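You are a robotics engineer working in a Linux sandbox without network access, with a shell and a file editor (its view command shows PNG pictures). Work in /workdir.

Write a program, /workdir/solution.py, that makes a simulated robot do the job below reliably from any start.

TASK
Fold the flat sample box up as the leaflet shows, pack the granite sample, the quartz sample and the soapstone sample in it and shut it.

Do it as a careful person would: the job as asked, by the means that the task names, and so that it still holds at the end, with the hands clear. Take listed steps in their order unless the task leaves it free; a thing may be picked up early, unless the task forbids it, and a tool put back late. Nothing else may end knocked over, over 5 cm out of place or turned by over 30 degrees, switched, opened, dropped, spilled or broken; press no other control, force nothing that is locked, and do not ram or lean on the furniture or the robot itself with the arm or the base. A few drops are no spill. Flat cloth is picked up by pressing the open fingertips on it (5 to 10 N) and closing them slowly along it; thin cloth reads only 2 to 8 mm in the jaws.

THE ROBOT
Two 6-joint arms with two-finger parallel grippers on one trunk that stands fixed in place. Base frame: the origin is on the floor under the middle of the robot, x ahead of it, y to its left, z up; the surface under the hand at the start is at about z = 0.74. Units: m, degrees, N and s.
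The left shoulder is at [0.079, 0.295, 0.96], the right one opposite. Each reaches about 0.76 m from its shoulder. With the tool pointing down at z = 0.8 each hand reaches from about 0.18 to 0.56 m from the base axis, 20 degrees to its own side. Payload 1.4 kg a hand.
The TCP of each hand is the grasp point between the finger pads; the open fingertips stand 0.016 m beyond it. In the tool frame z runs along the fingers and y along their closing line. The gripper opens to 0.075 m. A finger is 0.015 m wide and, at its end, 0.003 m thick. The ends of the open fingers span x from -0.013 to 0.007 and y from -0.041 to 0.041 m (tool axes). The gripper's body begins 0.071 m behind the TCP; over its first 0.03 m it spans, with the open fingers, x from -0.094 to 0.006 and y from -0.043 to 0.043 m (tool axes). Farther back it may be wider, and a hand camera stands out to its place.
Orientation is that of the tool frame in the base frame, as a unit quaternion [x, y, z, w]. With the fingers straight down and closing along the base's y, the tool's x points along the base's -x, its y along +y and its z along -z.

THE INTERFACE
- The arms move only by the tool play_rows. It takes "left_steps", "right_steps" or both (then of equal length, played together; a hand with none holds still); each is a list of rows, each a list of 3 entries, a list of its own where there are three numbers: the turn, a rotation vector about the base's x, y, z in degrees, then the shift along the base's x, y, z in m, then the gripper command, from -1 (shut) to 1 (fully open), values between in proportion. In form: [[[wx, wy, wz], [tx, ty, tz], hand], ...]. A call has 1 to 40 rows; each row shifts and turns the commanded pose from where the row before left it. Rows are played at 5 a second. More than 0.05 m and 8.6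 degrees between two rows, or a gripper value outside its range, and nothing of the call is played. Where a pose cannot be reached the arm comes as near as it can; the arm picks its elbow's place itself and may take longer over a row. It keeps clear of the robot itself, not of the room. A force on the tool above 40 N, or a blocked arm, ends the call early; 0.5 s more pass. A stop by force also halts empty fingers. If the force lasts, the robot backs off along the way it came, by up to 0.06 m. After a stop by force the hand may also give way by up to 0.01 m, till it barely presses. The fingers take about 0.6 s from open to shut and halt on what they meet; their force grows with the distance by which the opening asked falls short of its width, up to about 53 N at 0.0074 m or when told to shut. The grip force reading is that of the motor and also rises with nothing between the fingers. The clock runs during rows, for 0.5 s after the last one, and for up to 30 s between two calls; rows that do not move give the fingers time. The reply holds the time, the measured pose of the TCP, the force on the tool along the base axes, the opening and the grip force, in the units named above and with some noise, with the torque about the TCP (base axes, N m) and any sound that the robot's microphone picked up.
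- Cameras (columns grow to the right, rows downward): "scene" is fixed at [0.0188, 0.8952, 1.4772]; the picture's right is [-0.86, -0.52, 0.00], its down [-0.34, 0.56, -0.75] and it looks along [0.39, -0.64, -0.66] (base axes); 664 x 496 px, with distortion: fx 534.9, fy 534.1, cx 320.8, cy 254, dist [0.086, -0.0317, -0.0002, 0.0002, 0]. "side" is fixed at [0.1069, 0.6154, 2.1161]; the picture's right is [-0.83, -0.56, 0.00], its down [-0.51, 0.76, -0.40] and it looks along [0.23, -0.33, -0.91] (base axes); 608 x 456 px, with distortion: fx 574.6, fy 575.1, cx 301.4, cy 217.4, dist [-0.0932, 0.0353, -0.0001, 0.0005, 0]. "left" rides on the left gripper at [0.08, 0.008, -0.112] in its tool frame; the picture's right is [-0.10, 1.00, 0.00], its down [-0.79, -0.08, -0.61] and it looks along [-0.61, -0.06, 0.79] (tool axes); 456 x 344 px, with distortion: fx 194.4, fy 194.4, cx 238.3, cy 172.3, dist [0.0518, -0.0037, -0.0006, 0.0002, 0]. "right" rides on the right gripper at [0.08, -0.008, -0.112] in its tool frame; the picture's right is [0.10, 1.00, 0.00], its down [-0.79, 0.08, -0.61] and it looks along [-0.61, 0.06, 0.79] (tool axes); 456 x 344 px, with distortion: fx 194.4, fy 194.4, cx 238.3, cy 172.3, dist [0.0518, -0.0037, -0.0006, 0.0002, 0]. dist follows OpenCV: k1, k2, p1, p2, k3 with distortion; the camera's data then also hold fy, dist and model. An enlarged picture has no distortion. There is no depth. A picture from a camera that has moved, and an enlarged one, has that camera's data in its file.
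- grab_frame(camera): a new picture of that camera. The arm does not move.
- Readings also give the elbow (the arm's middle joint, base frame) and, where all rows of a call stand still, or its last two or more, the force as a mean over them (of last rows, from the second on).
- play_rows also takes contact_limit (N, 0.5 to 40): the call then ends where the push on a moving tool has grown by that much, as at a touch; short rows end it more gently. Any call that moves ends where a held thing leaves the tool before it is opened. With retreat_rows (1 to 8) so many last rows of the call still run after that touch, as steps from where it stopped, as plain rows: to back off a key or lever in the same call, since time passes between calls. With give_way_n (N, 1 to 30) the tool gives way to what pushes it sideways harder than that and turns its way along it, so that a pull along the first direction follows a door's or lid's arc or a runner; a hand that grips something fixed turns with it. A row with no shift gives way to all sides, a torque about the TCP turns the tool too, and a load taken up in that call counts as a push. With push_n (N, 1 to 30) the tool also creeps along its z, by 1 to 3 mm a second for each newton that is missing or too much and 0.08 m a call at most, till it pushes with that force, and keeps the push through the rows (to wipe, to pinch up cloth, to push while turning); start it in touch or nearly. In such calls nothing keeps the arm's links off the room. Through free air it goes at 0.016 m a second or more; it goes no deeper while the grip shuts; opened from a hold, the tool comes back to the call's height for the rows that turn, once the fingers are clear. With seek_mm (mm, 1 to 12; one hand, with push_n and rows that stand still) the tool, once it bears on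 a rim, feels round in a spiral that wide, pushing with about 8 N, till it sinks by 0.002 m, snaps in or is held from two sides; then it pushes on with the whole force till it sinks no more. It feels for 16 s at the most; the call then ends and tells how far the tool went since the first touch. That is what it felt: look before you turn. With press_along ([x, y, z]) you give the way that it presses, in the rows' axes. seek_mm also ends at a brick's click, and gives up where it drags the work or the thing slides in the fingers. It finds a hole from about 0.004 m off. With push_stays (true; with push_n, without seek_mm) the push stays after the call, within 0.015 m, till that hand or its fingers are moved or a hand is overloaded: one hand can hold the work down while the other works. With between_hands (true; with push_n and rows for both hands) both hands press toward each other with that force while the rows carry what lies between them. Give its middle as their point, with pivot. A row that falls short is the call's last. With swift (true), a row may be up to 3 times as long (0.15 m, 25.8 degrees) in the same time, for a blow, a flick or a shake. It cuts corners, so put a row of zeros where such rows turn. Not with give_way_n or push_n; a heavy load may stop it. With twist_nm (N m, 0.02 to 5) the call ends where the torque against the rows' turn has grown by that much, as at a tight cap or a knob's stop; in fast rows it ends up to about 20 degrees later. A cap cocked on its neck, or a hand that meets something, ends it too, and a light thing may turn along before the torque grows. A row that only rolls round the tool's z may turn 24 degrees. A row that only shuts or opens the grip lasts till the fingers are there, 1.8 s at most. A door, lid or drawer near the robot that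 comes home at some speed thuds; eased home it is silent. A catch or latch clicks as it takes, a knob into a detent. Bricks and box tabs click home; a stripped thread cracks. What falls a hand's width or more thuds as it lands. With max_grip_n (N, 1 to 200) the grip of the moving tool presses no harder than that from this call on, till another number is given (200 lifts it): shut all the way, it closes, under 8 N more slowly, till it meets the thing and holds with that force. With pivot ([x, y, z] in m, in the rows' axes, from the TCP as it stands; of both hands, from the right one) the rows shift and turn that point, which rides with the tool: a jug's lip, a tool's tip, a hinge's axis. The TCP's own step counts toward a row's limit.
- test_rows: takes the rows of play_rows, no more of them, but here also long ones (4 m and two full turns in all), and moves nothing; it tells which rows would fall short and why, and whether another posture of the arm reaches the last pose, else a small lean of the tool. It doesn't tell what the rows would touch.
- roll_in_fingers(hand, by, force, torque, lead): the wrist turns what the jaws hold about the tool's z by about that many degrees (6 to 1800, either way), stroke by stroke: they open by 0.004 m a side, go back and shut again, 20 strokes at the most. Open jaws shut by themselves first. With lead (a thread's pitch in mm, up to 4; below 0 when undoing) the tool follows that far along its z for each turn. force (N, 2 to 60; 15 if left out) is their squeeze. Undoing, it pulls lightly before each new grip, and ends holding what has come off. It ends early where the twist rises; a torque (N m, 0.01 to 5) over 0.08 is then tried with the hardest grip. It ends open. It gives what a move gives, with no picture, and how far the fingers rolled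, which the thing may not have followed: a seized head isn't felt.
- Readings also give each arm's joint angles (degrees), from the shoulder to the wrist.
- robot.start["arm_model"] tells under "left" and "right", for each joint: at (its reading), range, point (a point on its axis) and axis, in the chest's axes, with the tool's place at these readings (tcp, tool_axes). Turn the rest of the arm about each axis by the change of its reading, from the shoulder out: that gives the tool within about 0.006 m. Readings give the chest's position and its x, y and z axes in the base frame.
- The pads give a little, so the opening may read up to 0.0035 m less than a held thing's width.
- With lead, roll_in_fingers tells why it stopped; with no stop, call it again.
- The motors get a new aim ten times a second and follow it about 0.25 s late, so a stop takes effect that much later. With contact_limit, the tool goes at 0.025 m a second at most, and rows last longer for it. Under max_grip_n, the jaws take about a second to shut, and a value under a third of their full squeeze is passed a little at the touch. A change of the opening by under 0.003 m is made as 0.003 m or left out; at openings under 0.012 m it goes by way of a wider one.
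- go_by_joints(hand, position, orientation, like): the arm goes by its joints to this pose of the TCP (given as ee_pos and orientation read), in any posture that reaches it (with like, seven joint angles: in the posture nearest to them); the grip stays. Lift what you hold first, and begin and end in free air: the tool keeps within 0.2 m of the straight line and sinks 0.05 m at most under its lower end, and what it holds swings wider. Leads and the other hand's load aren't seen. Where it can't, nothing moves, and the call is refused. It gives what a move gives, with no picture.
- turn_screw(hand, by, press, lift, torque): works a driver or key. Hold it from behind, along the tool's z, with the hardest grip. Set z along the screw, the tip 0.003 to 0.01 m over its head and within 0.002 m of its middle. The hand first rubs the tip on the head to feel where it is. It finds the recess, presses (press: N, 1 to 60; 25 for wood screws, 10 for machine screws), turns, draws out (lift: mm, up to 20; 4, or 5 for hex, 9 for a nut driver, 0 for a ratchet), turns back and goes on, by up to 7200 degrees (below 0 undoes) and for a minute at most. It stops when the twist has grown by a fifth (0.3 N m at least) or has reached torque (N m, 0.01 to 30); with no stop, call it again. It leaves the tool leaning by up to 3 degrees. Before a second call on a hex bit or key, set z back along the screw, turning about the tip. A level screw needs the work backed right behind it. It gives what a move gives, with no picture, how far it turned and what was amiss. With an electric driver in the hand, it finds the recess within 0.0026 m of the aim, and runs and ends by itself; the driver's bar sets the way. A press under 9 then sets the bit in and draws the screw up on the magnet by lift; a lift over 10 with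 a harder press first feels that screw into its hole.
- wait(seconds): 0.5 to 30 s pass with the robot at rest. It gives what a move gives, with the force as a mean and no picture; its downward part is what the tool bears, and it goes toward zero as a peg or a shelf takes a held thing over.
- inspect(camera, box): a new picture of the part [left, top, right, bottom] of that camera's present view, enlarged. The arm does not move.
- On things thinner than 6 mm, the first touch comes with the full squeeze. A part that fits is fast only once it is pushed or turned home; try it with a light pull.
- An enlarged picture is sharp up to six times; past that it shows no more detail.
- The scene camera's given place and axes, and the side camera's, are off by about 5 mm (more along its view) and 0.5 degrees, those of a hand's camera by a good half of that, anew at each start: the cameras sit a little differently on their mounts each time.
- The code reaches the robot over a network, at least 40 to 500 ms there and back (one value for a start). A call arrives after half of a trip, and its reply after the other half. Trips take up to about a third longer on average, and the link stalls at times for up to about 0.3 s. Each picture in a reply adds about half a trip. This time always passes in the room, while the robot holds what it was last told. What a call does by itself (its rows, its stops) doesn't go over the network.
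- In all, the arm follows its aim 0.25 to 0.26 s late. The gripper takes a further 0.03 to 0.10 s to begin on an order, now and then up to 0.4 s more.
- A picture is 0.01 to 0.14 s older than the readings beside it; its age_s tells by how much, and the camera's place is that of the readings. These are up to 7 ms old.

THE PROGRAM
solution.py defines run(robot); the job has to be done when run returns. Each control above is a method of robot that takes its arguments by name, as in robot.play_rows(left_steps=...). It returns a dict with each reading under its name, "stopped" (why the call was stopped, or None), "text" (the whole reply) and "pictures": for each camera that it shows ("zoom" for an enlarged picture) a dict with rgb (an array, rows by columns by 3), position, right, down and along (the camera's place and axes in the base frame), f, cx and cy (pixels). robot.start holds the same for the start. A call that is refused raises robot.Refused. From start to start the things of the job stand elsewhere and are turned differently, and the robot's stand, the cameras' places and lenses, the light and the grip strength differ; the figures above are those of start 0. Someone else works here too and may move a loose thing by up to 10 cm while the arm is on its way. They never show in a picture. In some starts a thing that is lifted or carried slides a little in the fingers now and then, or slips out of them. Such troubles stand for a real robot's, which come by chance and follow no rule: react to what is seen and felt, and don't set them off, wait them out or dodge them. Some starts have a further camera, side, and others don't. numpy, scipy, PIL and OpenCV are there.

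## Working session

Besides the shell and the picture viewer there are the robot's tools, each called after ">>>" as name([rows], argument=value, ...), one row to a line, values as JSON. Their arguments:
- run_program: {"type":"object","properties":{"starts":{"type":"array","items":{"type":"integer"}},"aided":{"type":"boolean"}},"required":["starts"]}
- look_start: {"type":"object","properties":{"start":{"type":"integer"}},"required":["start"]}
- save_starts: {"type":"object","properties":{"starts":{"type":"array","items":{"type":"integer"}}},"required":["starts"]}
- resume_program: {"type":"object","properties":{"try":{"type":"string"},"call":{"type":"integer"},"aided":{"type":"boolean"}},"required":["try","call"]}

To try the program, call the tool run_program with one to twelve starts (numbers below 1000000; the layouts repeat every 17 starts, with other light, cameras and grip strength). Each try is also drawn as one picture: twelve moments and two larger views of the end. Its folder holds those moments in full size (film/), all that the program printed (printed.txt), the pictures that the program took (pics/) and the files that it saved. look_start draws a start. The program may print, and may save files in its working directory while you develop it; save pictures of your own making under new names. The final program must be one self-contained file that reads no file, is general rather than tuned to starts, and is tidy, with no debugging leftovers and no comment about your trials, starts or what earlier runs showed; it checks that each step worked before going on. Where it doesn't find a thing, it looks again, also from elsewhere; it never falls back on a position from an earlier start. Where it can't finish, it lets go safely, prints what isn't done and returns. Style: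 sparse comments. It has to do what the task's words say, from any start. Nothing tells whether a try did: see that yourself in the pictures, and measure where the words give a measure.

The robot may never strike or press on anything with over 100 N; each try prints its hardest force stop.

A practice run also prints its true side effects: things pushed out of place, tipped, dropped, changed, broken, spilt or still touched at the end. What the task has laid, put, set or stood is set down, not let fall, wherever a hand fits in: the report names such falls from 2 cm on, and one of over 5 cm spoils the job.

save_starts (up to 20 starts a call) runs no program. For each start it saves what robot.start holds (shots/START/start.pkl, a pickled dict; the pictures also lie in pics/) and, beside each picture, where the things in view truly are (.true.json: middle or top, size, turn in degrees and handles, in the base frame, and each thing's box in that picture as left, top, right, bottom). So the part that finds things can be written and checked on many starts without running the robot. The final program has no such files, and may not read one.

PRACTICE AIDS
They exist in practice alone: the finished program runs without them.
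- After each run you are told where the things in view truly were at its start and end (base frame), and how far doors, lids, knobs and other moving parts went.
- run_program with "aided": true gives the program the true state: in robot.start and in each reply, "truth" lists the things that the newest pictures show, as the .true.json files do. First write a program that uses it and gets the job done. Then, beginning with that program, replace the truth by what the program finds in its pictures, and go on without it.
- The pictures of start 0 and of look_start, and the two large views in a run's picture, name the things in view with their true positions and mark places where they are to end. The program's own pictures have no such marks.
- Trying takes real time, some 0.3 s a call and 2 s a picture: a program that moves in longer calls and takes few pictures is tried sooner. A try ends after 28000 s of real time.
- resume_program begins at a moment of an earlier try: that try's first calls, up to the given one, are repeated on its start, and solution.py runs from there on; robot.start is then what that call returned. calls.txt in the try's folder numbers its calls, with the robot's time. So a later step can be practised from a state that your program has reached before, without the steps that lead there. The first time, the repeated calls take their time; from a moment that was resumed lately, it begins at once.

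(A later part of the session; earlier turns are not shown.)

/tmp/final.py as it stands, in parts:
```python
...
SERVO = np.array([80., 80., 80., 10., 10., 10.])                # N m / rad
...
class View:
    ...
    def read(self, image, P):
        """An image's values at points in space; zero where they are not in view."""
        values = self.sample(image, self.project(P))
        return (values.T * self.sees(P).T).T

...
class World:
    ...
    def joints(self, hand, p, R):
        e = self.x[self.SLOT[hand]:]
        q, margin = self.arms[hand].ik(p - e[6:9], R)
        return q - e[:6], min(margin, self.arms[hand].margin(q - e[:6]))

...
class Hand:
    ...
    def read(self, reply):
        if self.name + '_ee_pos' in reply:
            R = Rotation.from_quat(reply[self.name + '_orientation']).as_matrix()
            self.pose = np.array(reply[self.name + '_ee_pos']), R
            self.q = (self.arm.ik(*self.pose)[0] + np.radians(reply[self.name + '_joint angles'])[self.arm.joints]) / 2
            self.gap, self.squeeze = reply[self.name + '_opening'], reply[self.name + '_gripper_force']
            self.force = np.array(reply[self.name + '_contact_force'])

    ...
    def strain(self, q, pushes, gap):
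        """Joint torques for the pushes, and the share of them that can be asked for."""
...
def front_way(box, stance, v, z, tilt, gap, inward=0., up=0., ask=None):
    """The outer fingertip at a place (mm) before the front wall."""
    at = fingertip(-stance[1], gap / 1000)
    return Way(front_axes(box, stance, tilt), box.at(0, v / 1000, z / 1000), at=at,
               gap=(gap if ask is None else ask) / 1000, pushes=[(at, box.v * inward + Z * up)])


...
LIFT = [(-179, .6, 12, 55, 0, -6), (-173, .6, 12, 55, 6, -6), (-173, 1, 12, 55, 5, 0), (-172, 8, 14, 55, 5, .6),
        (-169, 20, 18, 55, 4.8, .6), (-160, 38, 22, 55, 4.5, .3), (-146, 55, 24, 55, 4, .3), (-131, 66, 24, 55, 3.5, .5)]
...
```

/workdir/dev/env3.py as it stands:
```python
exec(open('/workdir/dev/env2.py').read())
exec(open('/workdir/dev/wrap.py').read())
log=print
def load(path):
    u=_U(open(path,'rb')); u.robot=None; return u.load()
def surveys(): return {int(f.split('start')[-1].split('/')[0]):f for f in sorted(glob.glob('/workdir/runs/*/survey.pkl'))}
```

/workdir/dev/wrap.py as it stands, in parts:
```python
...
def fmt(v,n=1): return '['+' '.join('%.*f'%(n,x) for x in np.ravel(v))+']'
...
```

```bash
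cd /workdir && cat src/b_arm.py dev/off.py dev/wrap.py; ls runs | sed 's/.*start//' | sort -n | uniq -c | tr '\n' ' '
```

```text
# ---------------------------------------------------------------- arm model

SERVO = np.array([80., 80., 80., 10., 10., 10.])                # N m / rad
GEAR = np.radians([.12, .12, .12, .5, .5, .5])                  # rad / N m, unseen by the motors
PLAY = np.radians([.2, .04, .02, .05, .1, .05])
FRICTION = np.radians([.25, .78, .55, .43, .42, .41])
TIP = 0.016


def hand_blocks(opening):
    """Convex blocks of the gripper in the tool frame, eight corners each."""
    def block(*levels):
        return np.vstack([grid(xs, ys, [z]) for z, xs, ys in levels]) / 1000
    g = opening * 500
    blocks = []
    for s in (1, -1):
        end = (16, (-7, 7), (s * g, s * (g + 3)))
        waist = (-12, (-30, 7), (s * g, s * (g + 7)))
        root = (-58, (-80, 7), (s * g, s * (g + 23)))
        rack = [(z, (-95, 7), (s * (g - 42), s * (g + 24))) for z in (-58, -72)]
        blocks += [block(end, waist), block(waist, root), block(*rack)]
    blocks.append(block(*[(z, (-94, 7), (-48, 48)) for z in (-71, -90)]))
    blocks.append(block(*[(z, (-74, -14), (-30, 30)) for z in (-90, -195)]))
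    blocks.append(block((-102, (-14, 90), (-22, 22)), (-142, (-14, 112), (-22, 22))))
    return blocks


def finger_distance(Q, opening):
    """Rough distance of points in the tool frame from the fingers."""
    x, y, z = Q.T
    width, thickness = (np.interp(z, (-.058, -.012, TIP), size) for size in ((.08, .03, .007), (.023, .007, .003)))
    y = abs(y) - opening / 2
    return np.max([z - TIP, -.06 - z, x - .007, .7 * (-x - width), y - thickness, -y], 0)


def cloud(blocks, spacing=.03):
    points = []
    for b in blocks:
        sizes = [norm(b[4] - b[0]), norm(b[6] - b[4]), norm(b[5] - b[4])]
        w = grid(*[np.linspace(0, 1, int(s / spacing) + 2) for s in sizes])
        w = w[((w == 0) | (w == 1)).any(1)]
        points.append(np.where(grid(*[(0, 1)] * 3)[None], w[:, None], 1 - w[:, None]).prod(2) @ b)
    return np.vstack(points)


SHUT_CLOUD = cloud(hand_blocks(0))
CLOUD_SPREAD = (cloud(hand_blocks(.05)) - SHUT_CLOUD) / .05


class Arm:
    """Base turn, three pitch joints, wrist yaw and roll."""
    HOME = np.radians([0, 0, 90, 0, 90, 0])

    def __init__(self, start, hand):
        model = start['arm_model'][hand]
        self.joints = [i for i, a in enumerate(model['axis']) if norm(a) > .5]
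        chest, origin = np.array(start['chest axes']).T, np.array(start['chest position'])
        self.limits = np.radians(model['range'])[self.joints]
        self.zero = np.radians(model['at'])[self.joints]
        self.points = np.array(model['point'])[self.joints] @ chest.T + origin
        self.axes = unit(np.array(model['axis'])[self.joints]) @ chest.T
        self.p0, self.R0 = chest @ model['tcp'] + origin, chest @ np.array(model['tool_axes']).T
        p, R, P, A = self.chain(self.HOME)
        p[1] = P[:, 1] = P[0, 1]
        self.zero, self.p0, self.R0, self.points, self.axes = self.HOME, p, np.round(R), P, np.round(A)
        self.wrist = self.R0.T @ (np.array([P[4, 0], P[0, 1], P[3, 2]]) - p)
        fore = P[3] - P[2]
        self.lengths = P[2, 2] - P[1, 2], norm(fore), P[4, 0] - P[3, 0]
        self.kink = np.arctan2(fore[2], fore[0])

    def chain(self, q):
        R, t, P, A = np.eye(3), np.zeros(3), [], []
        for p, a, d in zip(self.points, self.axes, q - self.zero):
            P.append(R @ p + t)
            A.append(R @ a)
            Q = rexp(a * d)
            t, R = R @ (p - Q @ p) + t, R @ Q
        return R @ self.p0 + t, R @ self.R0, np.array(P), np.array(A)

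    def fk(self, q):
        return self.chain(q)[:2]

    def ik(self, p, R):
        """Joint angles and the margin (degrees) to the nearest limit, negative when out of reach."""
        l1, l2, l3 = self.lengths
        W, z = p + R @ self.wrist, R[:, 2]
        d = W - self.points[0]
        r = unit([d[0], d[1], 0])
        yaw = np.arcsin(np.clip(z[1] * r[0] - z[0] * r[1], -1, 1))
        pitch = (np.arctan2(-z[2], z @ r) + np.pi / 2) % (2 * np.pi) - np.pi / 2
        a = d @ r - (self.points[1, 0] - self.points[0, 0]) - l3 * np.cos(pitch)
        b = W[2] - self.points[1, 2] + l3 * np.sin(pitch)
        c = (a * a + b * b - l1 * l1 - l2 * l2) / (2 * l1 * l2)
        elbow = np.arccos(np.clip(c, -1, 1))
        q2 = np.arctan2(a, b) - np.arctan2(l2 * np.sin(elbow), l1 + l2 * np.cos(elbow))
        q3 = elbow + self.kink
        n = r * np.sin(pitch) + Z * np.cos(pitch)
        roll = np.arctan2(n @ R[:, 1], -n @ R[:, 0])
        q = np.array([np.arctan2(r[1], r[0]) * self.axes[0, 2], q2, q3, pitch - q2 - q3 + np.pi / 2,
                      np.pi / 2 + yaw * self.axes[4, 2], roll * self.axes[5, 0]])
        return q, self.margin(q) if c < 1 else min(self.margin(q), 100 * (.92 - c))

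    def margin(self, q):
        return np.degrees(min((q - self.limits[:, 0]).min(), (self.limits[:, 1] - q).min(), (q[2] - self.kink - .25) / 2))

    def torque(self, q, pushes):
        """Joint torques for forces that the tool puts on the world, each at a point of the tool."""
        p, R, P, A = self.chain(q)
        return sum(((np.cross(p + R @ at - P, force) * A).sum(1) for at, force in pushes), np.zeros(6))

    def sag(self, q):
        p, R, P, A = self.chain(q)
        W = p + R @ self.wrist
        centres = np.array([P[0], (P[1] + P[2]) / 2, (P[2] + P[3]) / 2, (P[3] + P[4]) / 2, W, W + R @ [.01, 0, .07]])
        weights = np.array([0, 6, 10, 4.5, 4, 7.5])
        moments = np.cumsum((centres * weights[:, None])[::-1], 0)[::-1] - P * np.cumsum(weights[::-1])[::-1, None]
        return GEAR * (moments[:, 0] * A[:, 1] - moments[:, 1] * A[:, 0])

    def link_blocks(self, q):
        p, R, P, A = self.chain(q)
        W = p + R @ self.wrist
        blocks = []
        for a, b, across, r in ((P[1], P[2], A[1], .045), (P[2], P[3], A[1], .042), (P[3], P[4], A[1], .036),
                                (W, W + A[4] * .09, A[1], .034)):
            e = frame(b - a, across)
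            blocks.append(np.vstack([c + grid((-r, r), (-r, r), [0]) @ e.T for c in (a, b)]))
        return blocks

    def link_balls(self, q):
        p, R, P, A = self.chain(q)
        W, base = p + R @ self.wrist, np.r_[P[0, :2], .9]
        links = ((base, P[1], .06, 2), (P[1], P[2], .05, 6), (P[2], P[3], .045, 6), (P[3], P[4], .04, 3),
                 (W, W + A[4] * .07, .038, 3))
        return (np.vstack([np.linspace(a, b, n) for a, b, _, n in links]),
                np.concatenate([np.full(n, r) for _, _, r, n in links]))
exec(open('/workdir/dev/env3.py').read())
def trace(*a): pass
def state(*a): pass
class Fake:
    def __init__(s,i): s.start=start(i); s.Refused=Exception
class NoRoom:
    def distance(s,P,tall=False): return np.full(P.shape[:-1],1.)
def mk(x,y,yaw,ang={}):
    s=np.zeros(5+len(NAMES)); s[:3]=x,y,TABLE; s[5]=np.radians(yaw); return Box(s).folded(ang)
WALLS={'left':84,'right':84}; EARED={**WALLS,**{n:88 for n in EARS}}
TRAY={n:90 for n in NAMES if 'ear' in n or n in('left','right','front','top','inner')}
READY={**TRAY,'left wing':92,'right wing':92,'flap':55}
def rateall(B,x,y,yaw):
    m=lambda a: mk(x,y,yaw,a); r=[B.plan_crease(m({}),n)[0] for n in SIDE]
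    r+=[B.plan_ears(m(WALLS),EARS)[0],B.plan_front(m(EARED))[0]]
    r+=[B.plan_crease(m(TRAY),n)[0] for n in('left wing','right wing')]+[B.plan_crease(m({**READY,'flap':0}),'flap')[0]]
    r+=[B.plan_swing(m(READY))[0],B.plan_sweep(m(READY))[0]]
    b=m({**READY,'back':90,'lid':70}); r+=[B.rate('left',[horn_way(b,42),horn_way(b,-5)],[b,m(TRAY)])]
    return np.array(r)
def log_stones(*a): pass
def log_stone(*a): pass
def job_of(i):
    B0,V,T=load('/tmp/sv%d.pkl'%i); B=Job(Fake(i)); B.world=B0.world; B.room=B0.room; B.hands=B0.hands; return B,V,T
def relax_log(*a): pass
def job(i):
    f=sorted(glob.glob('/workdir/runs/0[5-9]?_start%d/ck_21.pkl'%i)+glob.glob('/workdir/runs/1??_start%d/ck_21.pkl'%i))
    if f:
        B=load(f[-1])[0]; B.robot=Fake(i); return B
    return job_of(i)[0]
def settle_log(*a): pass
def review_log(*a): pass


# ================================================================ development harness
import pickle, glob, sys, io, traceback, time
np.set_printoptions(precision=4,suppress=True,linewidth=200)
LOG=open('log.txt','w')
def log(*a): print(*a,file=LOG,flush=True)
def fmt(v,n=1): return '['+' '.join('%.*f'%(n,x) for x in np.ravel(v))+']'
TRUE_NAME={'flap':'lid flap','front':'front wall','top':'wall top','inner':'inner wall','back':'back wall','left':'left side','right':'right side','left wing':'left lid wing','right wing':'right lid wing'}
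class Proxy:
    def __init__(s,robot):
        s.r=robot; s.start=robot.start; s.Refused=robot.Refused; s.n=0; s.T={}; s.fresh={}; s.clock=0; s.note(robot.start)
    def note(s,r):
        if 'truth' in r:
            s.fresh={t['name'].replace('flat sample box ',''):t for t in r['truth']}; s.T.update(s.fresh)
        s.clock=r.get('clock',getattr(s,'clock',0))
    def __getattr__(s,name):
        if name.startswith('_'): raise AttributeError(name)
        def f(**k):
            s.n+=1; r=getattr(s.r,name)(**k); s.note(r)
            odd={a:b for a,b in r.items() if a not in s.start and a not in('truth','pictures') and not any(w in a for w in('stops so far','stopped','allow a turn','taken','times;','mean force','mean_force'))}
            if r.get('stopped') or odd: log('   #%d'%s.n,name,'STOP' if r.get('stopped') else '',str(r.get('stopped') or '')[:160],str(odd)[:260])
            for line in r.get('text','').split('\n'):
                if any(w in line.lower() for w in ('click','sound','heard','thud','crack','snap')): log('   #%d'%s.n,'SOUND',line[:200])
            return r
        return f
    def angles(s): return {n:s.T[TRUE_NAME.get(n,n)]['now'] for n in NAMES[1:] if 'now' in s.T.get(TRUE_NAME.get(n,n),{})}
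def short(d): return ' '.join('%s=%.0f'%(''.join(w[0] for w in n.split()) if ' ' in n else n,a) for n,a in d.items() if abs(a)>.9)
class _P(pickle.Pickler):
    def persistent_id(s,o):
        if isinstance(o,Proxy): return 'robot'
        if isinstance(o,type) and globals().get(o.__name__) is o and o.__name__ not in('Rotation','cKDTree'): return o.__name__
    def reducer_override(s,o):
        c=type(o)
        if not isinstance(o,(type,Proxy)) and globals().get(c.__name__) is c and hasattr(o,'__dict__') and c.__name__ not in('Rotation','cKDTree'):
            import copyreg; return copyreg._reconstructor,(c,object,None),o.__dict__
        return NotImplemented
class _U(pickle.Unpickler):
    def persistent_load(s,i): return s.robot if i=='robot' else globals()[i]
def checkpoint(B,tag):
    r=B.robot; _P(open('ck_%d.pkl'%r.n,'wb')).dump((B,r.n,r.T,list(r.start))); log('== checkpoint',tag,'call',r.n,'t',r.clock,'|',short(r.angles()))
def restore(robot,run,n):
    u=_U(open(glob.glob('/workdir/runs/%s*/ck_%d.pkl'%(run,n))[0],'rb')); u.robot=robot
    B,robot.n,T,keys=u.load(); robot.T={**T,**robot.T}; robot.start={**dict.fromkeys(keys),**robot.start}; [B.__dict__.setdefault(k,v) for k,v in DEFAULTS.items()]; return B
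def dump(o,name): _P(open(name,'wb')).dump(o)
def lag_log(B,rows,reply):
    for h in SIDE:
        H=B.hands[h]; p,R=H.arm.fk(H.aim); d=norm(p-H.pose[0]); a=np.degrees(norm(rlog(R@H.pose[1].T)))
        if not reply['stopped'] and d>.15 and d>LAGMAX[0]+.003 or not reply['stopped'] and a>27 and a>LAGMAX[1]+.5:
            LAGMAX[:]=np.maximum(LAGMAX,(d,a))
            if LAGS: log('   lagmax #%d'%B.robot.n,lag(B,h))
LAGMAX=np.zeros(2); LAGS=False
def auto(robot):
    import re
    for f in sorted(glob.glob('/workdir/runs/*/log.txt'))[::-1]:
        for m in re.finditer(r'== checkpoint .* call (\d+) t ([\d.]+)',open(f).read()):
            if abs(float(m[2])-robot.start['clock'])<.06:
                d=f.split('/')[-2]; B=load_(d,int(m[1]))
                if norm(B.hands['left'].pose[0]-robot.start['left_ee_pos'])<.002: log('resumed',d,m[1]); return d,int(m[1])
def load_(run,n):
    u=_U(open(glob.glob('/workdir/runs/%s*/ck_%d.pkl'%(run,n))[0],'rb')); u.robot=None; return u.load()[0]
def after(B,name,tag=None):
    f=getattr(type(B),name)
    def g(s,*a,**k):
        r=f(s,*a,**k); s.args=a; checkpoint(s,tag or name); return r
    setattr(type(B),name,g)
DEFAULTS={'clicks':0}
def where(B,tag):
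    B.picture('scene',B.box.rim()); t=truebox(B); box=B.box
    log('   @',tag,'#%d'%B.robot.n,'true',fmt(np.array(t['centre'][:2])*1000,0),t['yaw'],'est',fmt(box.p[:2]*1000,0),'%.1f'%box.yaw,*['%s tip %s F %s'%(h[0],fmt(B.here(h).tip*1000-[0,0,740],0),fmt(B.hands[h].force,0)) for h in SIDE],lag(B,'right'))
def spy(B,name):
    f=getattr(type(B),name)
    def g(s,*a,**k):
        try: return f(s,*a,**k)
        finally: where(s,name)
    setattr(type(B),name,g)
     23 0       7 1       2 2       1 3      11 4      42 5       9 6       2 7       6 8       3 9       7 10       3 11      20 12       2 13       2 14       2 15       2 16       1 2042       1 3647       1 10948       1 17379       1 17824       1 25002       1 32456       1 36942       1 43405       1 45227       1 45430       1 48125 
```

```bash
cd /workdir && cat src/k_job.py
```

```text
# ---------------------------------------------------------------- the job

LOOKOUTS = (('right', 5, NEAR), ('left', 30, NEAR), ('left', 25, FAR), ('left', -5, FAR), ('left', -30, FAR),
            ('left', -25, NEAR), ('left', -60, NEAR), ('right', 25, FAR), ('right', 50, NEAR))
LID_FOLDS = {'left wing': (86, 95), 'right wing': (86, 95), 'flap': (46, 55)}     # least angle, angle aimed at
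ANYWHERE = grid(np.arange(.2, .65, .025), np.arange(-.15, .5, .025), [TABLE]), np.arange(-180, 180, 8)
BENCH = .383, .318, -178
BERTHS = .055, -.055, 0
CARRY = TABLE + .043


class Job(Folder):

    def __init__(self, robot):
        super().__init__(robot)
        for name in SIDE:
            self.world.fit_mount(self.view(name, robot.start['pictures'][name]), self.hands[name].gap)
        self.room, self.stones, self.tours = None, {}, 0

    def tour(self):
        """Pictures of the whole table from both hands and the fixed cameras, a little differently each time."""
        views, offset = [], (0, 9, -9)[self.tours % 3]
        self.tours += 1
        for name, turn, pitch in (*LOOKOUTS, ('right', PARKING['right'] - offset, NEAR)):
            hand, start = self.hands[name], self.hands[name].posture
            way = np.radians([turn + offset, *pitch, 90, 0]) - start
            steps = [*np.linspace(0, 1, int(abs(way).max() / .08) + 2)[1:], 1, 1, 1, 1]
            if not self.play({name: [(hand.command(start + way * t), OPEN) for t in steps]}, pace=.045, turn=8):
                raise Trouble('the %s hand was stopped on its way' % name)
            if len(views) < len(LOOKOUTS):
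                views.append(self.picture(name))
        return views + self.pictures(self.fixed, grid((.2, .8), (-.4, .7), [TABLE]))

    def locate(self, views, *searches):
        """Find the box anew, where it was or else among the places and turns of each search in turn."""
        best = self.world.trial(views, self.shapes) if self.room else (0,)
        for centres, yaws in searches:
            if best[0] < .5:
                p, yaw = find_card(views, self.box, centres, yaws)
                poses = [(p, yaw)] + [(p + .135 * rot(Z, yaw) @ Y, yaw + 180)] * (len(yaws) > 30)
                trials = [self.world.trial(views, self.shapes, self.world.near(views, *pose)) for pose in poses]
                log('locate', '%.2f' % best[0], ['%.2f' % t[0] for t in trials])  #dbg
                best = max([best, *trials], key=lambda trial: trial[0])
        if not (self.world.accept(views, best, .42) and self.world.update(views)):
            raise Trouble('the box is not to be found')

    def survey(self):
        first = [] if self.tours else [self.view(name, picture) for name, picture in self.robot.start['pictures'].items()]
        views = first + self.tour()
        for name in {view.name for view in views}:
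            own = [view for view in views if view.name == name]
            colour = table_colour(own)
            if colour is None:
                views = [view for view in views if view.name != name]
            else:
                self.tables[name] = colour
                for view in own:
                    view.table = colour
        self.locate(views, ANYWHERE)
        self.room = Room(views, self.box)
        self.find_samples(views)

    def find_samples(self, views):
        places = grid(np.arange(.2, .72, .006), np.arange(-.42, .56, .006), [TABLE + .008])
        found = [s for s in find_stones(views, places[self.room.distance(places, True) > .01], range(0, 180, 10)) if s.score > .47]
        found = [refine_stone(views, stone, .008) or stone for stone in found[:4]]
        unlike = {(name, stone): stone.unlike(name, views) for name in TINTS for stone in found}
        picks = itertools.permutations(found + [None] * (len(TINTS) - len(found)), len(TINTS))
        best = min(picks, key=lambda pick: sum(unlike.get(pair, 0) for pair in zip(TINTS, pick)))
        self.stones = {name: stone for name, stone in zip(TINTS, best) if stone}
        log_stones(self, found)  #dbg

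    def recover(self):
        """After a setback: find the box again, and what now stands around it."""
        if self.room is None:
            return
        box, steps = self.box, np.arange(-.13, .131, .02)
        for name in NAMES[1:]:
            self.world.loosen(5 + PANEL[name], np.radians(3))
        for name in SIDE:
            self.park(name)
        views = self.tour()
        self.world.disturb()
        self.locate(views, (box.p + grid(steps, steps, [0]), box.yaw + np.arange(-48, 49, 8)), ANYWHERE)
        if self.front_shape()[0] < 45:
            self.review(views, [*SIDE, *EARS])
        self.room = Room(views, self.box)
        self.find_samples(views)

    # ------------------------------------------------------------ bringing the blank to where both hands can work

    def crowding(self, box, poses, margin=.03):
        """How closely things, or the table's near edge, press on the card at each pose (x, y, yaw)."""
        Q = (box.rim()[RIM_HINGE == 0][::2] - box.p) @ box.R
        c, s = cos(poses[:, 2:]), sin(poses[:, 2:])
        P = np.stack([poses[:, :1] + c * Q[:, 0] - s * Q[:, 1], poses[:, 1:2] + s * Q[:, 0] + c * Q[:, 1],
                      TABLE + Q[:, 2] + 0 * c], -1)
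        return (np.maximum(1 - self.room.distance(P) / margin, 0) ** 3 + np.clip(.15 - P[..., 0], 0, .05)).sum(1)

    def choose_bench(self, room_for, slack, elsewhere):
        """A pose with the lid toward the right hand that gives room for a fold; None if the present one will do."""
        box = self.box
        poses = np.vstack([np.r_[box.p[:2], box.yaw % 360 - 360],
                           grid(np.arange(.335, .42, .012), np.arange(.27, .39, .012), np.arange(-188, -166, 4))])
        costs = self.crowding(box, poses, .02) / 3 + (((poses - BENCH) / (.08, .1, 30)) ** 2).sum(1)
        costs += 2 * elsewhere * (abs(poses - poses[0]) < (.015, .025, 6)).all(1)
        if costs[0] < .6 and room_for(box) > .5:
            return None
        costs[0] -= slack
        best = -9, 0
        for i in np.argsort(costs)[:90]:
            if .65 - costs[i] > best[0]:
                best = max(best, (min(room_for(box.placed(poses[i], poses[i, 2])), .65) - costs[i], i))
        log('bench', fmt(poses[best[1]], 3), '%.2f cost %.2f' % (best[0] + costs[best[1]], costs[best[1]]), 'stay' * (not best[1]))  #dbg
        return poses[best[1]] if (abs(poses[best[1]] - poses[0]) > (.007, .007, 2.5)).any() else None

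    def route(self, box, goal):
        """Poses that slide the box to the goal, keeping it off the other things."""
        step = np.array([.02, .02, 5])
        low = np.array([-5, -20, -36])
        shape = np.array([16, 26, 72])
        cells = grid(*[range(n) for n in shape]).astype(int)
        poses = goal + (cells + low) * step
        toll = 1 + 3 * self.crowding(box, poses) + 300 * np.maximum(.31 - poses[:, 0], 0)
        links = []
        for move in grid(*[(-1, 0, 1)] * 3).astype(int)[14:]:
            ends = (cells + move) % (99, 99, shape[2])
            a = np.flatnonzero((ends < shape).all(1))
            b = np.ravel_multi_index(ends[a].T, shape)
            links.append((norm(move * (1, 1, .8)) * (toll[a] + toll[b]), a, b))
        cost, a, b = (np.concatenate(column) for column in zip(*links))
        before = csgraph.dijkstra(csr_matrix((cost, (a, b)), shape=(len(cells),) * 2), False,
                                  np.ravel_multi_index(-low, shape), True)[1]
        here = np.r_[box.p[:2], box.yaw]
        path, i = [here], norm(wrap(poses - here) / step).argmin()
        while before[i] >= 0:
            i = before[i]
            path.append(path[-1] + wrap(poses[i] - path[-1]))
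        path = np.array(path + [path[-1] + wrap(goal - path[-1])] * (len(path) == 1))
        path[1:-1] = (path[:-2] + path[1:-1] + path[2:]) / 3
        return path

    def plan_drag(self, boxes):
        """The grip on a standing side wall that takes the box farthest along its route."""
        best = 0, None, None, 0
        walls = [wall for wall in SIDE if boxes[0].angle[wall] > 65]
        for name, stance in itertools.product(SIDE, itertools.product(walls, (0, .035, -.035), (0, 18, -18), (1, -1))):
            other, count, least = self.parked(OTHER[name]), 0, 1
            for box in boxes:
                worth = self.rate(name, [wall_way(box, stance, .02)], [box], other, .25)
                if worth <= .25:
                    break
                count, least = count + 1, min(least, worth)
            value = count + 2 * least - abs(stance[1]) * 30 - abs(stance[2]) / 15 + 3 * (count == len(boxes))
            if count > 1 and value > best[0]:
                best = value, name, stance, count
        return best[1:]

    def place_box(self, room_for, elsewhere=False):
        for leg in range(10):
            box, bench = self.box, self.choose_bench(room_for, .15 + .1 * leg, elsewhere and not leg)
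            if bench is None:
                return
            boxes = [box.placed(pose, pose[2]) for pose in self.route(box, bench)]
            name, stance, count = self.plan_drag(boxes)
            log('drag', name, stance, count, len(boxes), fmt(wrap(np.r_[box.p[:2], box.yaw] - bench), 3))  #dbg
            if name is None:
                return
            self.drag(name, stance, boxes[:count])

    def drag(self, name, stance, boxes):
        self.park(OTHER[name])
        self.travel(name, wall_way(self.box, stance, .035).moved(Z * .05))
        self.look(name, loose=2)
        self.glide(name, wall_way(self.box, stance, .035))
        self.jaws(name, 0, max_grip_n=35)
        if not .0005 < self.hands[name].gap < .006:
            raise Trouble('the wall is not in the fingers')
        self.follow({name: [wall_way(box, stance, 0) for box in boxes[1:] + boxes[-1:]]}, pace=.015, turn=4)
        self.jaws(name, .035, max_grip_n=200)
        asked, here = wall_way(boxes[-1], stance, 0), self.here(name)
        turn = np.degrees(rlog(here.R @ asked.R.T)[2])
        self.world.put(here.p + rot(Z, turn) @ (boxes[-1].p - asked.p), boxes[-1].yaw + turn, .012, 5)
        self.withdraw(name)
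        self.look(name, 'scene', 'side')

    def raise_sides(self):
        for name in sorted(SIDE, key=lambda name: -self.plan_crease(self.box, name)[0]):
            if max(self.box.angle[wall] for wall in SIDE) > 65 and self.plan_crease(self.box, name)[0] < .7:
                self.place_box(lambda box: self.plan_crease(box, name)[0])
            self.crease(name, 76, 85)

    # ------------------------------------------------------------ the samples

    def berth_of(self, stone):
        """The berth in the box that a stone lies in, if any."""
        u, v, _ = (stone.p - self.box.p) @ self.box.R
        straight = abs(wrap(stone.yaw - self.box.yaw, 180)) < 12
        return next((berth for berth in BERTHS if straight and abs(u - berth) < .013 and abs(v) < .03), None)

    def plan_carry(self, name, stone, goals):
        """The best grip and path from a stone to one of the goals, each a list of places to pass."""
        box, options = self.box, []
        for stops in goals:
            places = [np.r_[s.p[:2], s.yaw] for s in [stone, *stops]]
            path = []
            for a, b in zip(places, places[1:]):
                path += list(np.linspace(a, b, int(max(norm(b[:2] - a[:2]) / .02, abs(b[2] - a[2]) / 7)) + 2)[1:])
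            path = [Stone(np.r_[x, y, CARRY], yaw) for x, y, yaw in path]
            for stance in itertools.product((1, -1), (0, 10, -10, 20, -20, 28, -28)):
                ways = [stone_way(stone, stance, .064, up) for up in (0, .06)]
                ways += [stone_way(s, stance, .045) for s in path[3::4] + stops[-1:]]
                options.append((abs(stance[1]) / 70 + len(path) / 200, name, ways, (stance, stops[-1], path)))
        return self.choose(options, [box])

    def plan_berthing(self, stone, berth):
        box, goals = self.box, []
        u, v, _ = (stone.p - box.p) @ box.R
        gates = [(0, .008)] if abs(u) < .1 and abs(v) < .08 else [(0, .17), (0, .008)]
        turn = wrap(box.yaw - stone.yaw, 180)
        for yaw in stone.yaw + turn + np.array([0, -180 * np.sign(turn)]):
            goals.append([Stone(box.at(*gate, THICK), yaw) for gate in gates + [(berth, .008)]])
        return self.plan_carry('left', stone, goals)

    def plan_relay(self, stone, berth):
        """A carry by the right hand on to the flat lid, where the left hand can take the stone."""
        box = self.box
        turns = wrap(box.yaw - stone.yaw + np.array([0, 30, -30, 60, -60]), 180)
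        spots = [Stone(box.at(0, v, THICK), stone.yaw + turn) for v in (.21, .24) for turn in turns]
        goals = [[spot] for spot in spots if self.plan_berthing(spot, berth)[0] > .3]
        return self.plan_carry('right', stone, goals)

    def sight_stone(self, name, sample, reach=.016):
        """Correct a sample's place by the hand's own camera."""
        stone = refine_stone([self.picture(name)], self.stones[sample], reach, 15)
        log_stone(self, sample, stone)  #dbg
        if stone is None or stone.score < .35:
            raise Trouble('the %s sample is not where it was' % sample)
        self.stones[sample] = stone
        return stone

    def carry(self, sample, name, stance, goal, path):
        hand = self.hands[name]

        def keep(ways, **options):
            self.work(name, ways, **options)
            if not .035 < hand.gap < .048:
                raise Trouble('the %s sample is not in the fingers' % sample)

        self.park(OTHER[name])
        self.travel(name, stone_way(self.stones[sample], stance, .066, .065))
        stone = self.sight_stone(name, sample)
        self.settle(name, stone_way(stone, stance, .066, .035), .0015)
        stone.p[2] = TABLE
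        self.glide(name, stone_way(stone, stance, .066), pace=.01)
        stone.p[2] += np.clip((self.here(name).p - stone_way(stone, stance, 0).p)[2] - .003, 0, 1)
        state(self, name, '  support %.1f' % ((stone.p[2] - TABLE) * 1000))  #dbg
        if stone.p[2] > TABLE + .02:
            raise Trouble('the fingers do not get down beside the %s sample' % sample)
        self.follow({name: [stone_way(stone, stance, .066)] * 2})
        self.jaws(name, 0)
        keep([stone_way(stone, stance, 0, up, -2.3 * min(1, up / .01)) for up in np.linspace(0, CARRY - stone.p[2], 5)[1:]])
        keep([stone_way(s, stance, 0, 0, -2.3) for s in path])
        keep([stone_way(goal, stance, 0, up, -2.3) for up in (.03, .022, .014, .008, .004, 0)], pace=.008)
        keep([stone_way(goal, stance, 0, 0, 4)] * 2)
        state(self, name, '  down')  #dbg
        self.jaws(name, .05, rows=2)
        self.follow({name: [stone_way(goal, stance, .05)]})
        self.withdraw(name, Z * .07)
        self.stones[sample] = goal
        self.sight_stone(name, sample)

    def in_reach(self, stone, least=.3):
        return any(self.plan_carry(name, stone, [[Stone(stone.p + Z * .03, stone.yaw)]])[0] > least for name in SIDE)

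    def plan_draw(self, stone):
        options = []
        for heading in stone.yaw + np.array([0, 180]):
            goals = (Stone(stone.p + rot(Z, heading) @ X * far, stone.yaw) for far in np.arange(.05, .15, .015))
            goal = next((goal for goal in goals if self.in_reach(goal, .65)), None)
            if goal and all(norm(other.p - goal.p) > .06 for other in self.stones.values() if other is not stone):
                for name, lean in itertools.product(SIDE, (20, 26, 32, 38, 44)):
                    ways = [draw_way(s, (heading, lean), .03, up) for s in (stone, goal) for up in (0, .03)]
                    options.append((lean / 150, name, ways, ((heading, lean), goal.p - stone.p)))
        return self.choose(options, [self.box])

    def draw_near(self, sample):
        """Hook the fingers behind a stone that no hand can grip, and slide it toward the robot."""
        worth, name, plan, _ = self.plan_draw(self.stones[sample])
        log('draw', sample, name, plan, '%.2f' % worth)  #dbg
        need(worth, 'reach the %s sample' % sample)
        stance, shift = plan
        self.park(OTHER[name])
        self.travel(name, draw_way(self.stones[sample], stance, 0, .06))
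        stone = self.sight_stone(name, sample)
        self.settle(name, draw_way(stone, stance, 0, .018), .002)
        self.work(name, [draw_way(stone, stance, 0, up) for up in (.01, .004, -.002)] + [draw_way(stone, stance, 0, -.006, 2)] * 2,
                  pace=.006)
        stone.p[2] += (self.here(name).p - draw_way(stone, stance, 0, 0).p)[2]
        state(self, name, '  on it %.1f' % ((stone.p[2] - TABLE) * 1000))  #dbg
        self.glide(name, draw_way(stone, stance, 0, .045))
        stone = self.sight_stone(name, sample)
        self.settle(name, draw_way(stone, stance, .03, .012), .002)
        self.work(name, [draw_way(stone, stance, .03, up, press) for up, press in ((0, 0), (-.012, 0), (-.012, 3))], pace=.006)
        state(self, name, '  hooked')  #dbg
        path = [Stone(stone.p + shift * t, stone.yaw) for t in np.linspace(0, 1, 16)]
        self.work(name, [draw_way(s, stance, .03, -.012, 3, 4) for s in path] + [draw_way(path[-1], stance, .033, -.012)], pace=.008)
        state(self, name, '  drawn')  #dbg
        self.glide(name, draw_way(path[-1], stance, .033, .03))
        self.glide(name, draw_way(path[-1], stance, 0, .06))
        self.stones[sample] = path[-1]
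        self.sight_stone(name, sample, .03)

    def pack(self):
        for sample in TINTS:
            if sample not in self.stones:
                raise Trouble('the %s sample is not to be found' % sample)
        loose = [sample for sample in TINTS if self.berth_of(self.stones[sample]) is None]
        for sample in sorted(loose, key=lambda sample: not self.in_reach(self.stones[sample])):
            if not self.in_reach(self.stones[sample]):
                self.draw_near(sample)
            taken = [self.berth_of(stone) for stone in self.stones.values()]
            berth = next(berth for berth in BERTHS if berth not in taken)
            worth, name, plan, _ = self.plan_berthing(self.stones[sample], berth)
            if worth < .3:
                value, name, relay, _ = self.plan_relay(self.stones[sample], berth)
                log('relay', sample, '%.2f %.2f' % (worth, value), relay and relay[0])  #dbg
                if value > worth:
                    need(value, 'take the %s sample' % sample)
                    self.carry(sample, 'right', *relay)
                    worth, name, plan, _ = self.plan_berthing(self.stones[sample], berth)
            log('berth', sample, '%.2f' % worth, plan and plan[0])  #dbg
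            need(worth, 'pack the %s sample' % sample)
            self.carry(sample, 'left', *plan)
            self.look('left', 'scene')
        if any(self.berth_of(stone) is None for stone in self.stones.values()):
            raise Trouble('a sample lies askew in the box')

    def crease_lid(self):
        for name, angles in LID_FOLDS.items():
            self.crease(name, *angles)

    def steps(self):
        """What is to be done, how, and how much room a pose of the box gives for it."""
        def shutting(box):
            horn = self.rate('left', [horn_way(box, 42, 18), horn_way(box, 4, 18)], [box.folded({'back': 48, 'lid': 0})])
            return min(self.plan_sweep(box)[0], horn)

        return [('find the blank', self.survey, None),
                ('raise the side walls', self.raise_sides, None),
                ('fold the ears in', self.fold_ears, lambda box: self.plan_ears(box, EARS)[0]),
                ('fold the front wall', self.fold_front, lambda box: self.plan_front(box)[0]),
                ('pack the samples', self.pack, lambda box: 1),
                ("fold the lid's wings and flap", self.crease_lid,
                 lambda box: min(self.plan_crease(box, name)[0] for name in LID_FOLDS)),
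                ('raise the lid', self.raise_lid, lambda box: min(self.plan_swing(box)[0], shutting(box))),
                ('shut the lid', self.shut_lid, lambda box: min(shutting(box) * 3, 1))]

    def undone(self, step):
        """Whether a setback has undone an earlier step that can still be done again."""
        if self.front_shape()[0] >= 45:
            return False
        if step == self.raise_sides:
            return min(self.box.angle[wall] for wall in SIDE) < 60
        return step == self.fold_ears and bool(self.loose_ears())

    def attempt(self, steps):
        """Do the last of these steps."""
        for again in range(6):
            try:
                if again:
                    self.recover()
                for _, step, room_for in steps:
                    if step == steps[-1][1] or self.undone(step):
                        if room_for:
                            self.place_box(room_for, again == 3)
                        step()
                return
            except (Trouble, self.robot.Refused) as trouble:
                log('TROUBLE', trouble)  #dbg
                on_trouble(self, trouble)  #dbg
                self.let_go()
                reason = trouble
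        raise Trouble(reason)


def run(robot):
    job = Job(robot)
    steps = job.steps()
    for i in range(len(steps)):
        try:
            job.attempt(steps[:i + 1])
        except Trouble as trouble:
            print('Not done: %s (%s).' % (', '.join(what for what, *_ in steps[i:]), trouble))
            return
    print('The samples are packed and the box is shut.')
```

```bash
cd /workdir && cat > /tmp/t1.py <<'E'
exec(open('/workdir/dev/off.py').read())
for ck,st in (('106_start17824/ck_177',(10,-1)),('097_start8/ck_188',(10,-1))):
    B=load('/workdir/runs/%s.pkl'%ck)[0]
    box=B.box; H=B.hands['left']
    print(ck,box.p,box.yaw); print(np.degrees(H.arm.limits).T)
    for key in LIFT:
        w=front_way(box,st,*key); q,m=B.world.joints('left',w.p,w.R)
        load_,share=H.strain(q,w.pushes,w.gap)
        print(key,fmt(np.degrees(q),0),'%.0f'%m,'share %.2f'%share,fmt(np.degrees(load_/SERVO)))
E
python3 /tmp/t1.py; grep -h "bench\|drag" runs/097_*/log.txt | cut -c1-80 | grep bench | head -30; echo; grep -H "bench" runs/106_*/log.txt | cut -c1-100 | head -40
```

```text
106_start17824/ck_177 [0.3823 0.3198 0.74  ] -179.3077832828827
[[-148.  -88.    2.  -88.    2. -118.]
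 [ 173.  118.  175.   88.  178.  118.]]
(-179, 0.6, 12, 55, 0, -6) [-35 41 102 32 74 -34] 37 share 1.00 [0.0 1.6 0.8 -0.1 0.2 -0.1]
(-173, 0.6, 12, 55, 6, -6) [-35 41 104 32 74 -33] 38 share 1.00 [1.4 2.1 1.8 5.0 -5.2 1.4]
(-173, 1, 12, 55, 5, 0) [-35 40 104 32 74 -33] 38 share 1.00 [1.1 0.4 0.8 4.2 -4.5 1.2]
(-172, 8, 14, 55, 5, 0.6) [-35 40 102 35 72 -34] 37 share 1.00 [1.1 0.3 0.8 4.3 -4.5 1.3]
(-169, 20, 18, 55, 4.8, 0.6) [-36 41 98 41 69 -35] 35 share 1.00 [1.1 0.3 0.7 4.3 -4.3 1.2]
(-160, 38, 22, 55, 4.5, 0.3) [-37 40 95 47 66 -36] 34 share 1.00 [1.0 0.3 0.7 4.0 -3.9 1.1]
(-146, 55, 24, 55, 4, 0.3) [-36 38 95 50 64 -35] 34 share 1.00 [0.9 0.2 0.6 3.5 -3.5 1.0]
(-131, 66, 24, 55, 3.5, 0.5) [-34 35 97 50 64 -33] 34 share 1.00 [0.8 0.1 0.5 2.9 -3.2 0.9]
097_start8/ck_188 [0.3928 0.3069 0.7401] -182.1746754272205
[[-148.  -88.    2.  -88.    2. -118.]
 [ 173.  118.  175.   88.  178.  118.]]
(-179, 0.6, 12, 55, 0, -6) [-31 41 102 32 74 -32] 37 share 1.00 [0.0 1.6 0.8 -0.1 0.2 -0.1]
(-173, 0.6, 12, 55, 6, -6) [-30 41 103 31 74 -31] 38 share 1.00 [1.4 2.1 1.8 4.7 -5.3 1.4]
(-173, 1, 12, 55, 5, 0) [-30 40 103 31 74 -31] 38 share 1.00 [1.2 0.4 0.8 4.0 -4.6 1.3]
(-172, 8, 14, 55, 5, 0.6) [-30 40 102 34 72 -32] 37 share 1.00 [1.2 0.3 0.7 4.1 -4.6 1.3]
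(-169, 20, 18, 55, 4.8, 0.6) [-32 41 98 40 69 -33] 35 share 1.00 [1.1 0.2 0.7 4.1 -4.3 1.2]
(-160, 38, 22, 55, 4.5, 0.3) [-32 40 96 46 66 -34] 34 share 1.00 [1.1 0.3 0.7 3.8 -4.0 1.1]
(-146, 55, 24, 55, 4, 0.3) [-31 38 95 49 64 -33] 34 share 1.00 [0.9 0.2 0.6 3.3 -3.6 1.0]
(-131, 66, 24, 55, 3.5, 0.5) [-29 35 97 49 64 -31] 35 share 1.00 [0.8 0.1 0.4 2.8 -3.2 0.9]
bench [0.383 0.318 -180.000] 0.65 cost 0.00 
bench [0.383 0.318 -176.000] 0.65 cost 0.00 
bench [0.383 0.318 -180.000] 0.65 cost 0.00 
bench [0.371 0.342 -176.000] 0.59 cost 0.08 
bench [0.380 0.337 -175.223] 0.27 cost -0.30 stay
bench [0.383 0.318 -176.000] 0.65 cost 0.00 
bench [0.383 0.318 -180.000] 0.65 cost 0.00 
bench [0.383 0.318 -180.000] 0.65 cost 0.02 
bench [0.371 0.330 -184.000] 0.65 cost 0.08 
bench [0.383 0.318 -176.000] 0.65 cost 0.01 
bench [0.383 0.330 -176.000] 0.65 cost 0.03 
bench [0.383 0.330 -176.000] 0.65 cost 0.03 
bench [0.383 0.318 -176.000] 0.65 cost 0.00 
bench [0.383 0.318 -176.000] 0.65 cost 0.00 
bench [0.383 0.366 -180.000] 0.65 cost 0.24 
bench [0.371 0.366 -176.000] 0.51 cost 0.27 
bench [0.371 0.366 -180.000] 0.65 cost 0.26 
bench [0.371 0.366 -180.000] 0.65 cost 0.37 
bench [0.383 0.366 -180.000] 0.65 cost 0.24 
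bench [0.371 0.366 -180.000] 0.55 cost 0.26 
bench [0.383 0.366 -180.000] 0.65 cost 0.24 
bench [0.383 0.378 -180.000] 0.65 cost 0.37 
bench [0.371 0.354 -188.000] 0.65 cost 0.27 
bench [0.335 0.342 -184.000] 0.58 cost 0.46 
bench [0.335 0.342 -180.000] 0.65 cost 0.53 
bench [0.359 0.342 -188.000] 0.65 cost 0.27 
bench [0.383 0.318 -176.000] 0.65 cost 0.00 
bench [0.383 0.318 -176.000] 0.65 cost 0.00 
bench [0.383 0.318 -180.000] 0.65 cost 0.00 

runs/106_start10948/log.txt:bench [0.395 0.318 -180.000] 0.65 cost 0.03 
runs/106_start10948/log.txt:bench [0.383 0.330 -180.000] 0.65 cost 0.02 
runs/106_start17379/log.txt:bench [0.383 0.378 -180.000] 0.65 cost 0.37 
runs/106_start17379/log.txt:bench [0.371 0.366 -180.000] 0.58 cost 0.45 
runs/106_start17379/log.txt:bench [0.371 0.366 -180.000] 0.58 cost 0.49 
runs/106_start17379/log.txt:bench [0.395 0.366 -180.000] 0.40 cost 0.49 
runs/106_start17379/log.txt:bench [0.395 0.366 -180.000] 0.40 cost 0.49 
runs/106_start17824/log.txt:bench [0.383 0.318 -180.000] 0.65 cost 0.00 
runs/106_start17824/log.txt:bench [0.371 0.318 -176.000] 0.65 cost 0.04 
runs/106_start2042/log.txt:bench [0.383 0.366 -180.000] 0.65 cost 0.25 
runs/106_start2042/log.txt:bench [0.383 0.366 -180.000] 0.65 cost 0.25 
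runs/106_start2042/log.txt:bench [0.371 0.366 -180.000] 0.55 cost 0.27 
runs/106_start2042/log.txt:bench [0.371 0.366 -180.000] 0.57 cost 0.27 
runs/106_start2042/log.txt:bench [0.371 0.366 -180.000] 0.58 cost 0.27 
runs/106_start2042/log.txt:bench [0.371 0.366 -180.000] 0.57 cost 0.27 
runs/106_start2042/log.txt:bench [0.395 0.366 -180.000] 0.40 cost 0.28 
runs/106_start2042/log.txt:bench [0.395 0.366 -180.000] 0.41 cost 0.28 
runs/106_start2042/log.txt:bench [0.371 0.366 -180.000] 0.55 cost 0.27 
runs/106_start2042/log.txt:bench [0.371 0.366 -180.000] 0.55 cost 0.27 
runs/106_start2042/log.txt:bench [0.371 0.366 -180.000] 0.54 cost 0.27 
runs/106_start25002/log.txt:bench [0.383 0.318 -180.000] 0.65 cost 0.00 
runs/106_start32456/log.txt:bench [0.383 0.366 -180.000] 0.65 cost 0.23 
runs/106_start32456/log.txt:bench [0.359 0.366 -180.000] 0.58 cost 0.33 
runs/106_start32456/log.txt:bench [0.383 0.366 -180.000] 0.65 cost 0.23 
runs/106_start32456/log.txt:bench [0.359 0.354 -176.000] 0.63 cost 0.36 
runs/106_start32456/log.txt:bench [0.359 0.354 -176.000] 0.61 cost 0.33 
runs/106_start32456/log.txt:bench [0.371 0.366 -180.000] 0.51 cost 0.26 
runs/106_start3647/log.txt:bench [0.383 0.330 -184.000] 0.65 cost 0.05 
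runs/106_start3647/log.txt:bench [0.371 0.330 -180.000] 0.65 cost 0.04 
runs/106_start36942/log.txt:bench [0.383 0.318 -176.000] 0.65 cost 0.00 
runs/106_start36942/log.txt:bench [0.407 0.306 -180.000] 0.65 cost 0.13 
runs/106_start43405/log.txt:bench [0.383 0.366 -180.000] 0.65 cost 0.24 
runs/106_start43405/log.txt:bench [0.383 0.366 -180.000] 0.65 cost 0.24 
runs/106_start43405/log.txt:bench [0.376 0.366 -177.007] 0.38 cost 0.10 stay
runs/106_start43405/log.txt:bench [0.371 0.366 -180.000] 0.52 cost 0.26 
runs/106_start43405/log.txt:bench [0.381 0.361 -177.423] 0.48 cost 0.20 stay
runs/106_start43405/log.txt:bench [0.371 0.366 -180.000] 0.54 cost 0.26 
runs/106_start43405/log.txt:bench [0.382 0.360 -177.096] 0.47 cost 0.18 stay
runs/106_start43405/log.txt:bench [0.407 0.366 -180.000] 0.04 cost 0.33 
runs/106_start43405/log.txt:bench [0.395 0.366 -180.000] 0.26 cost 0.27 
```

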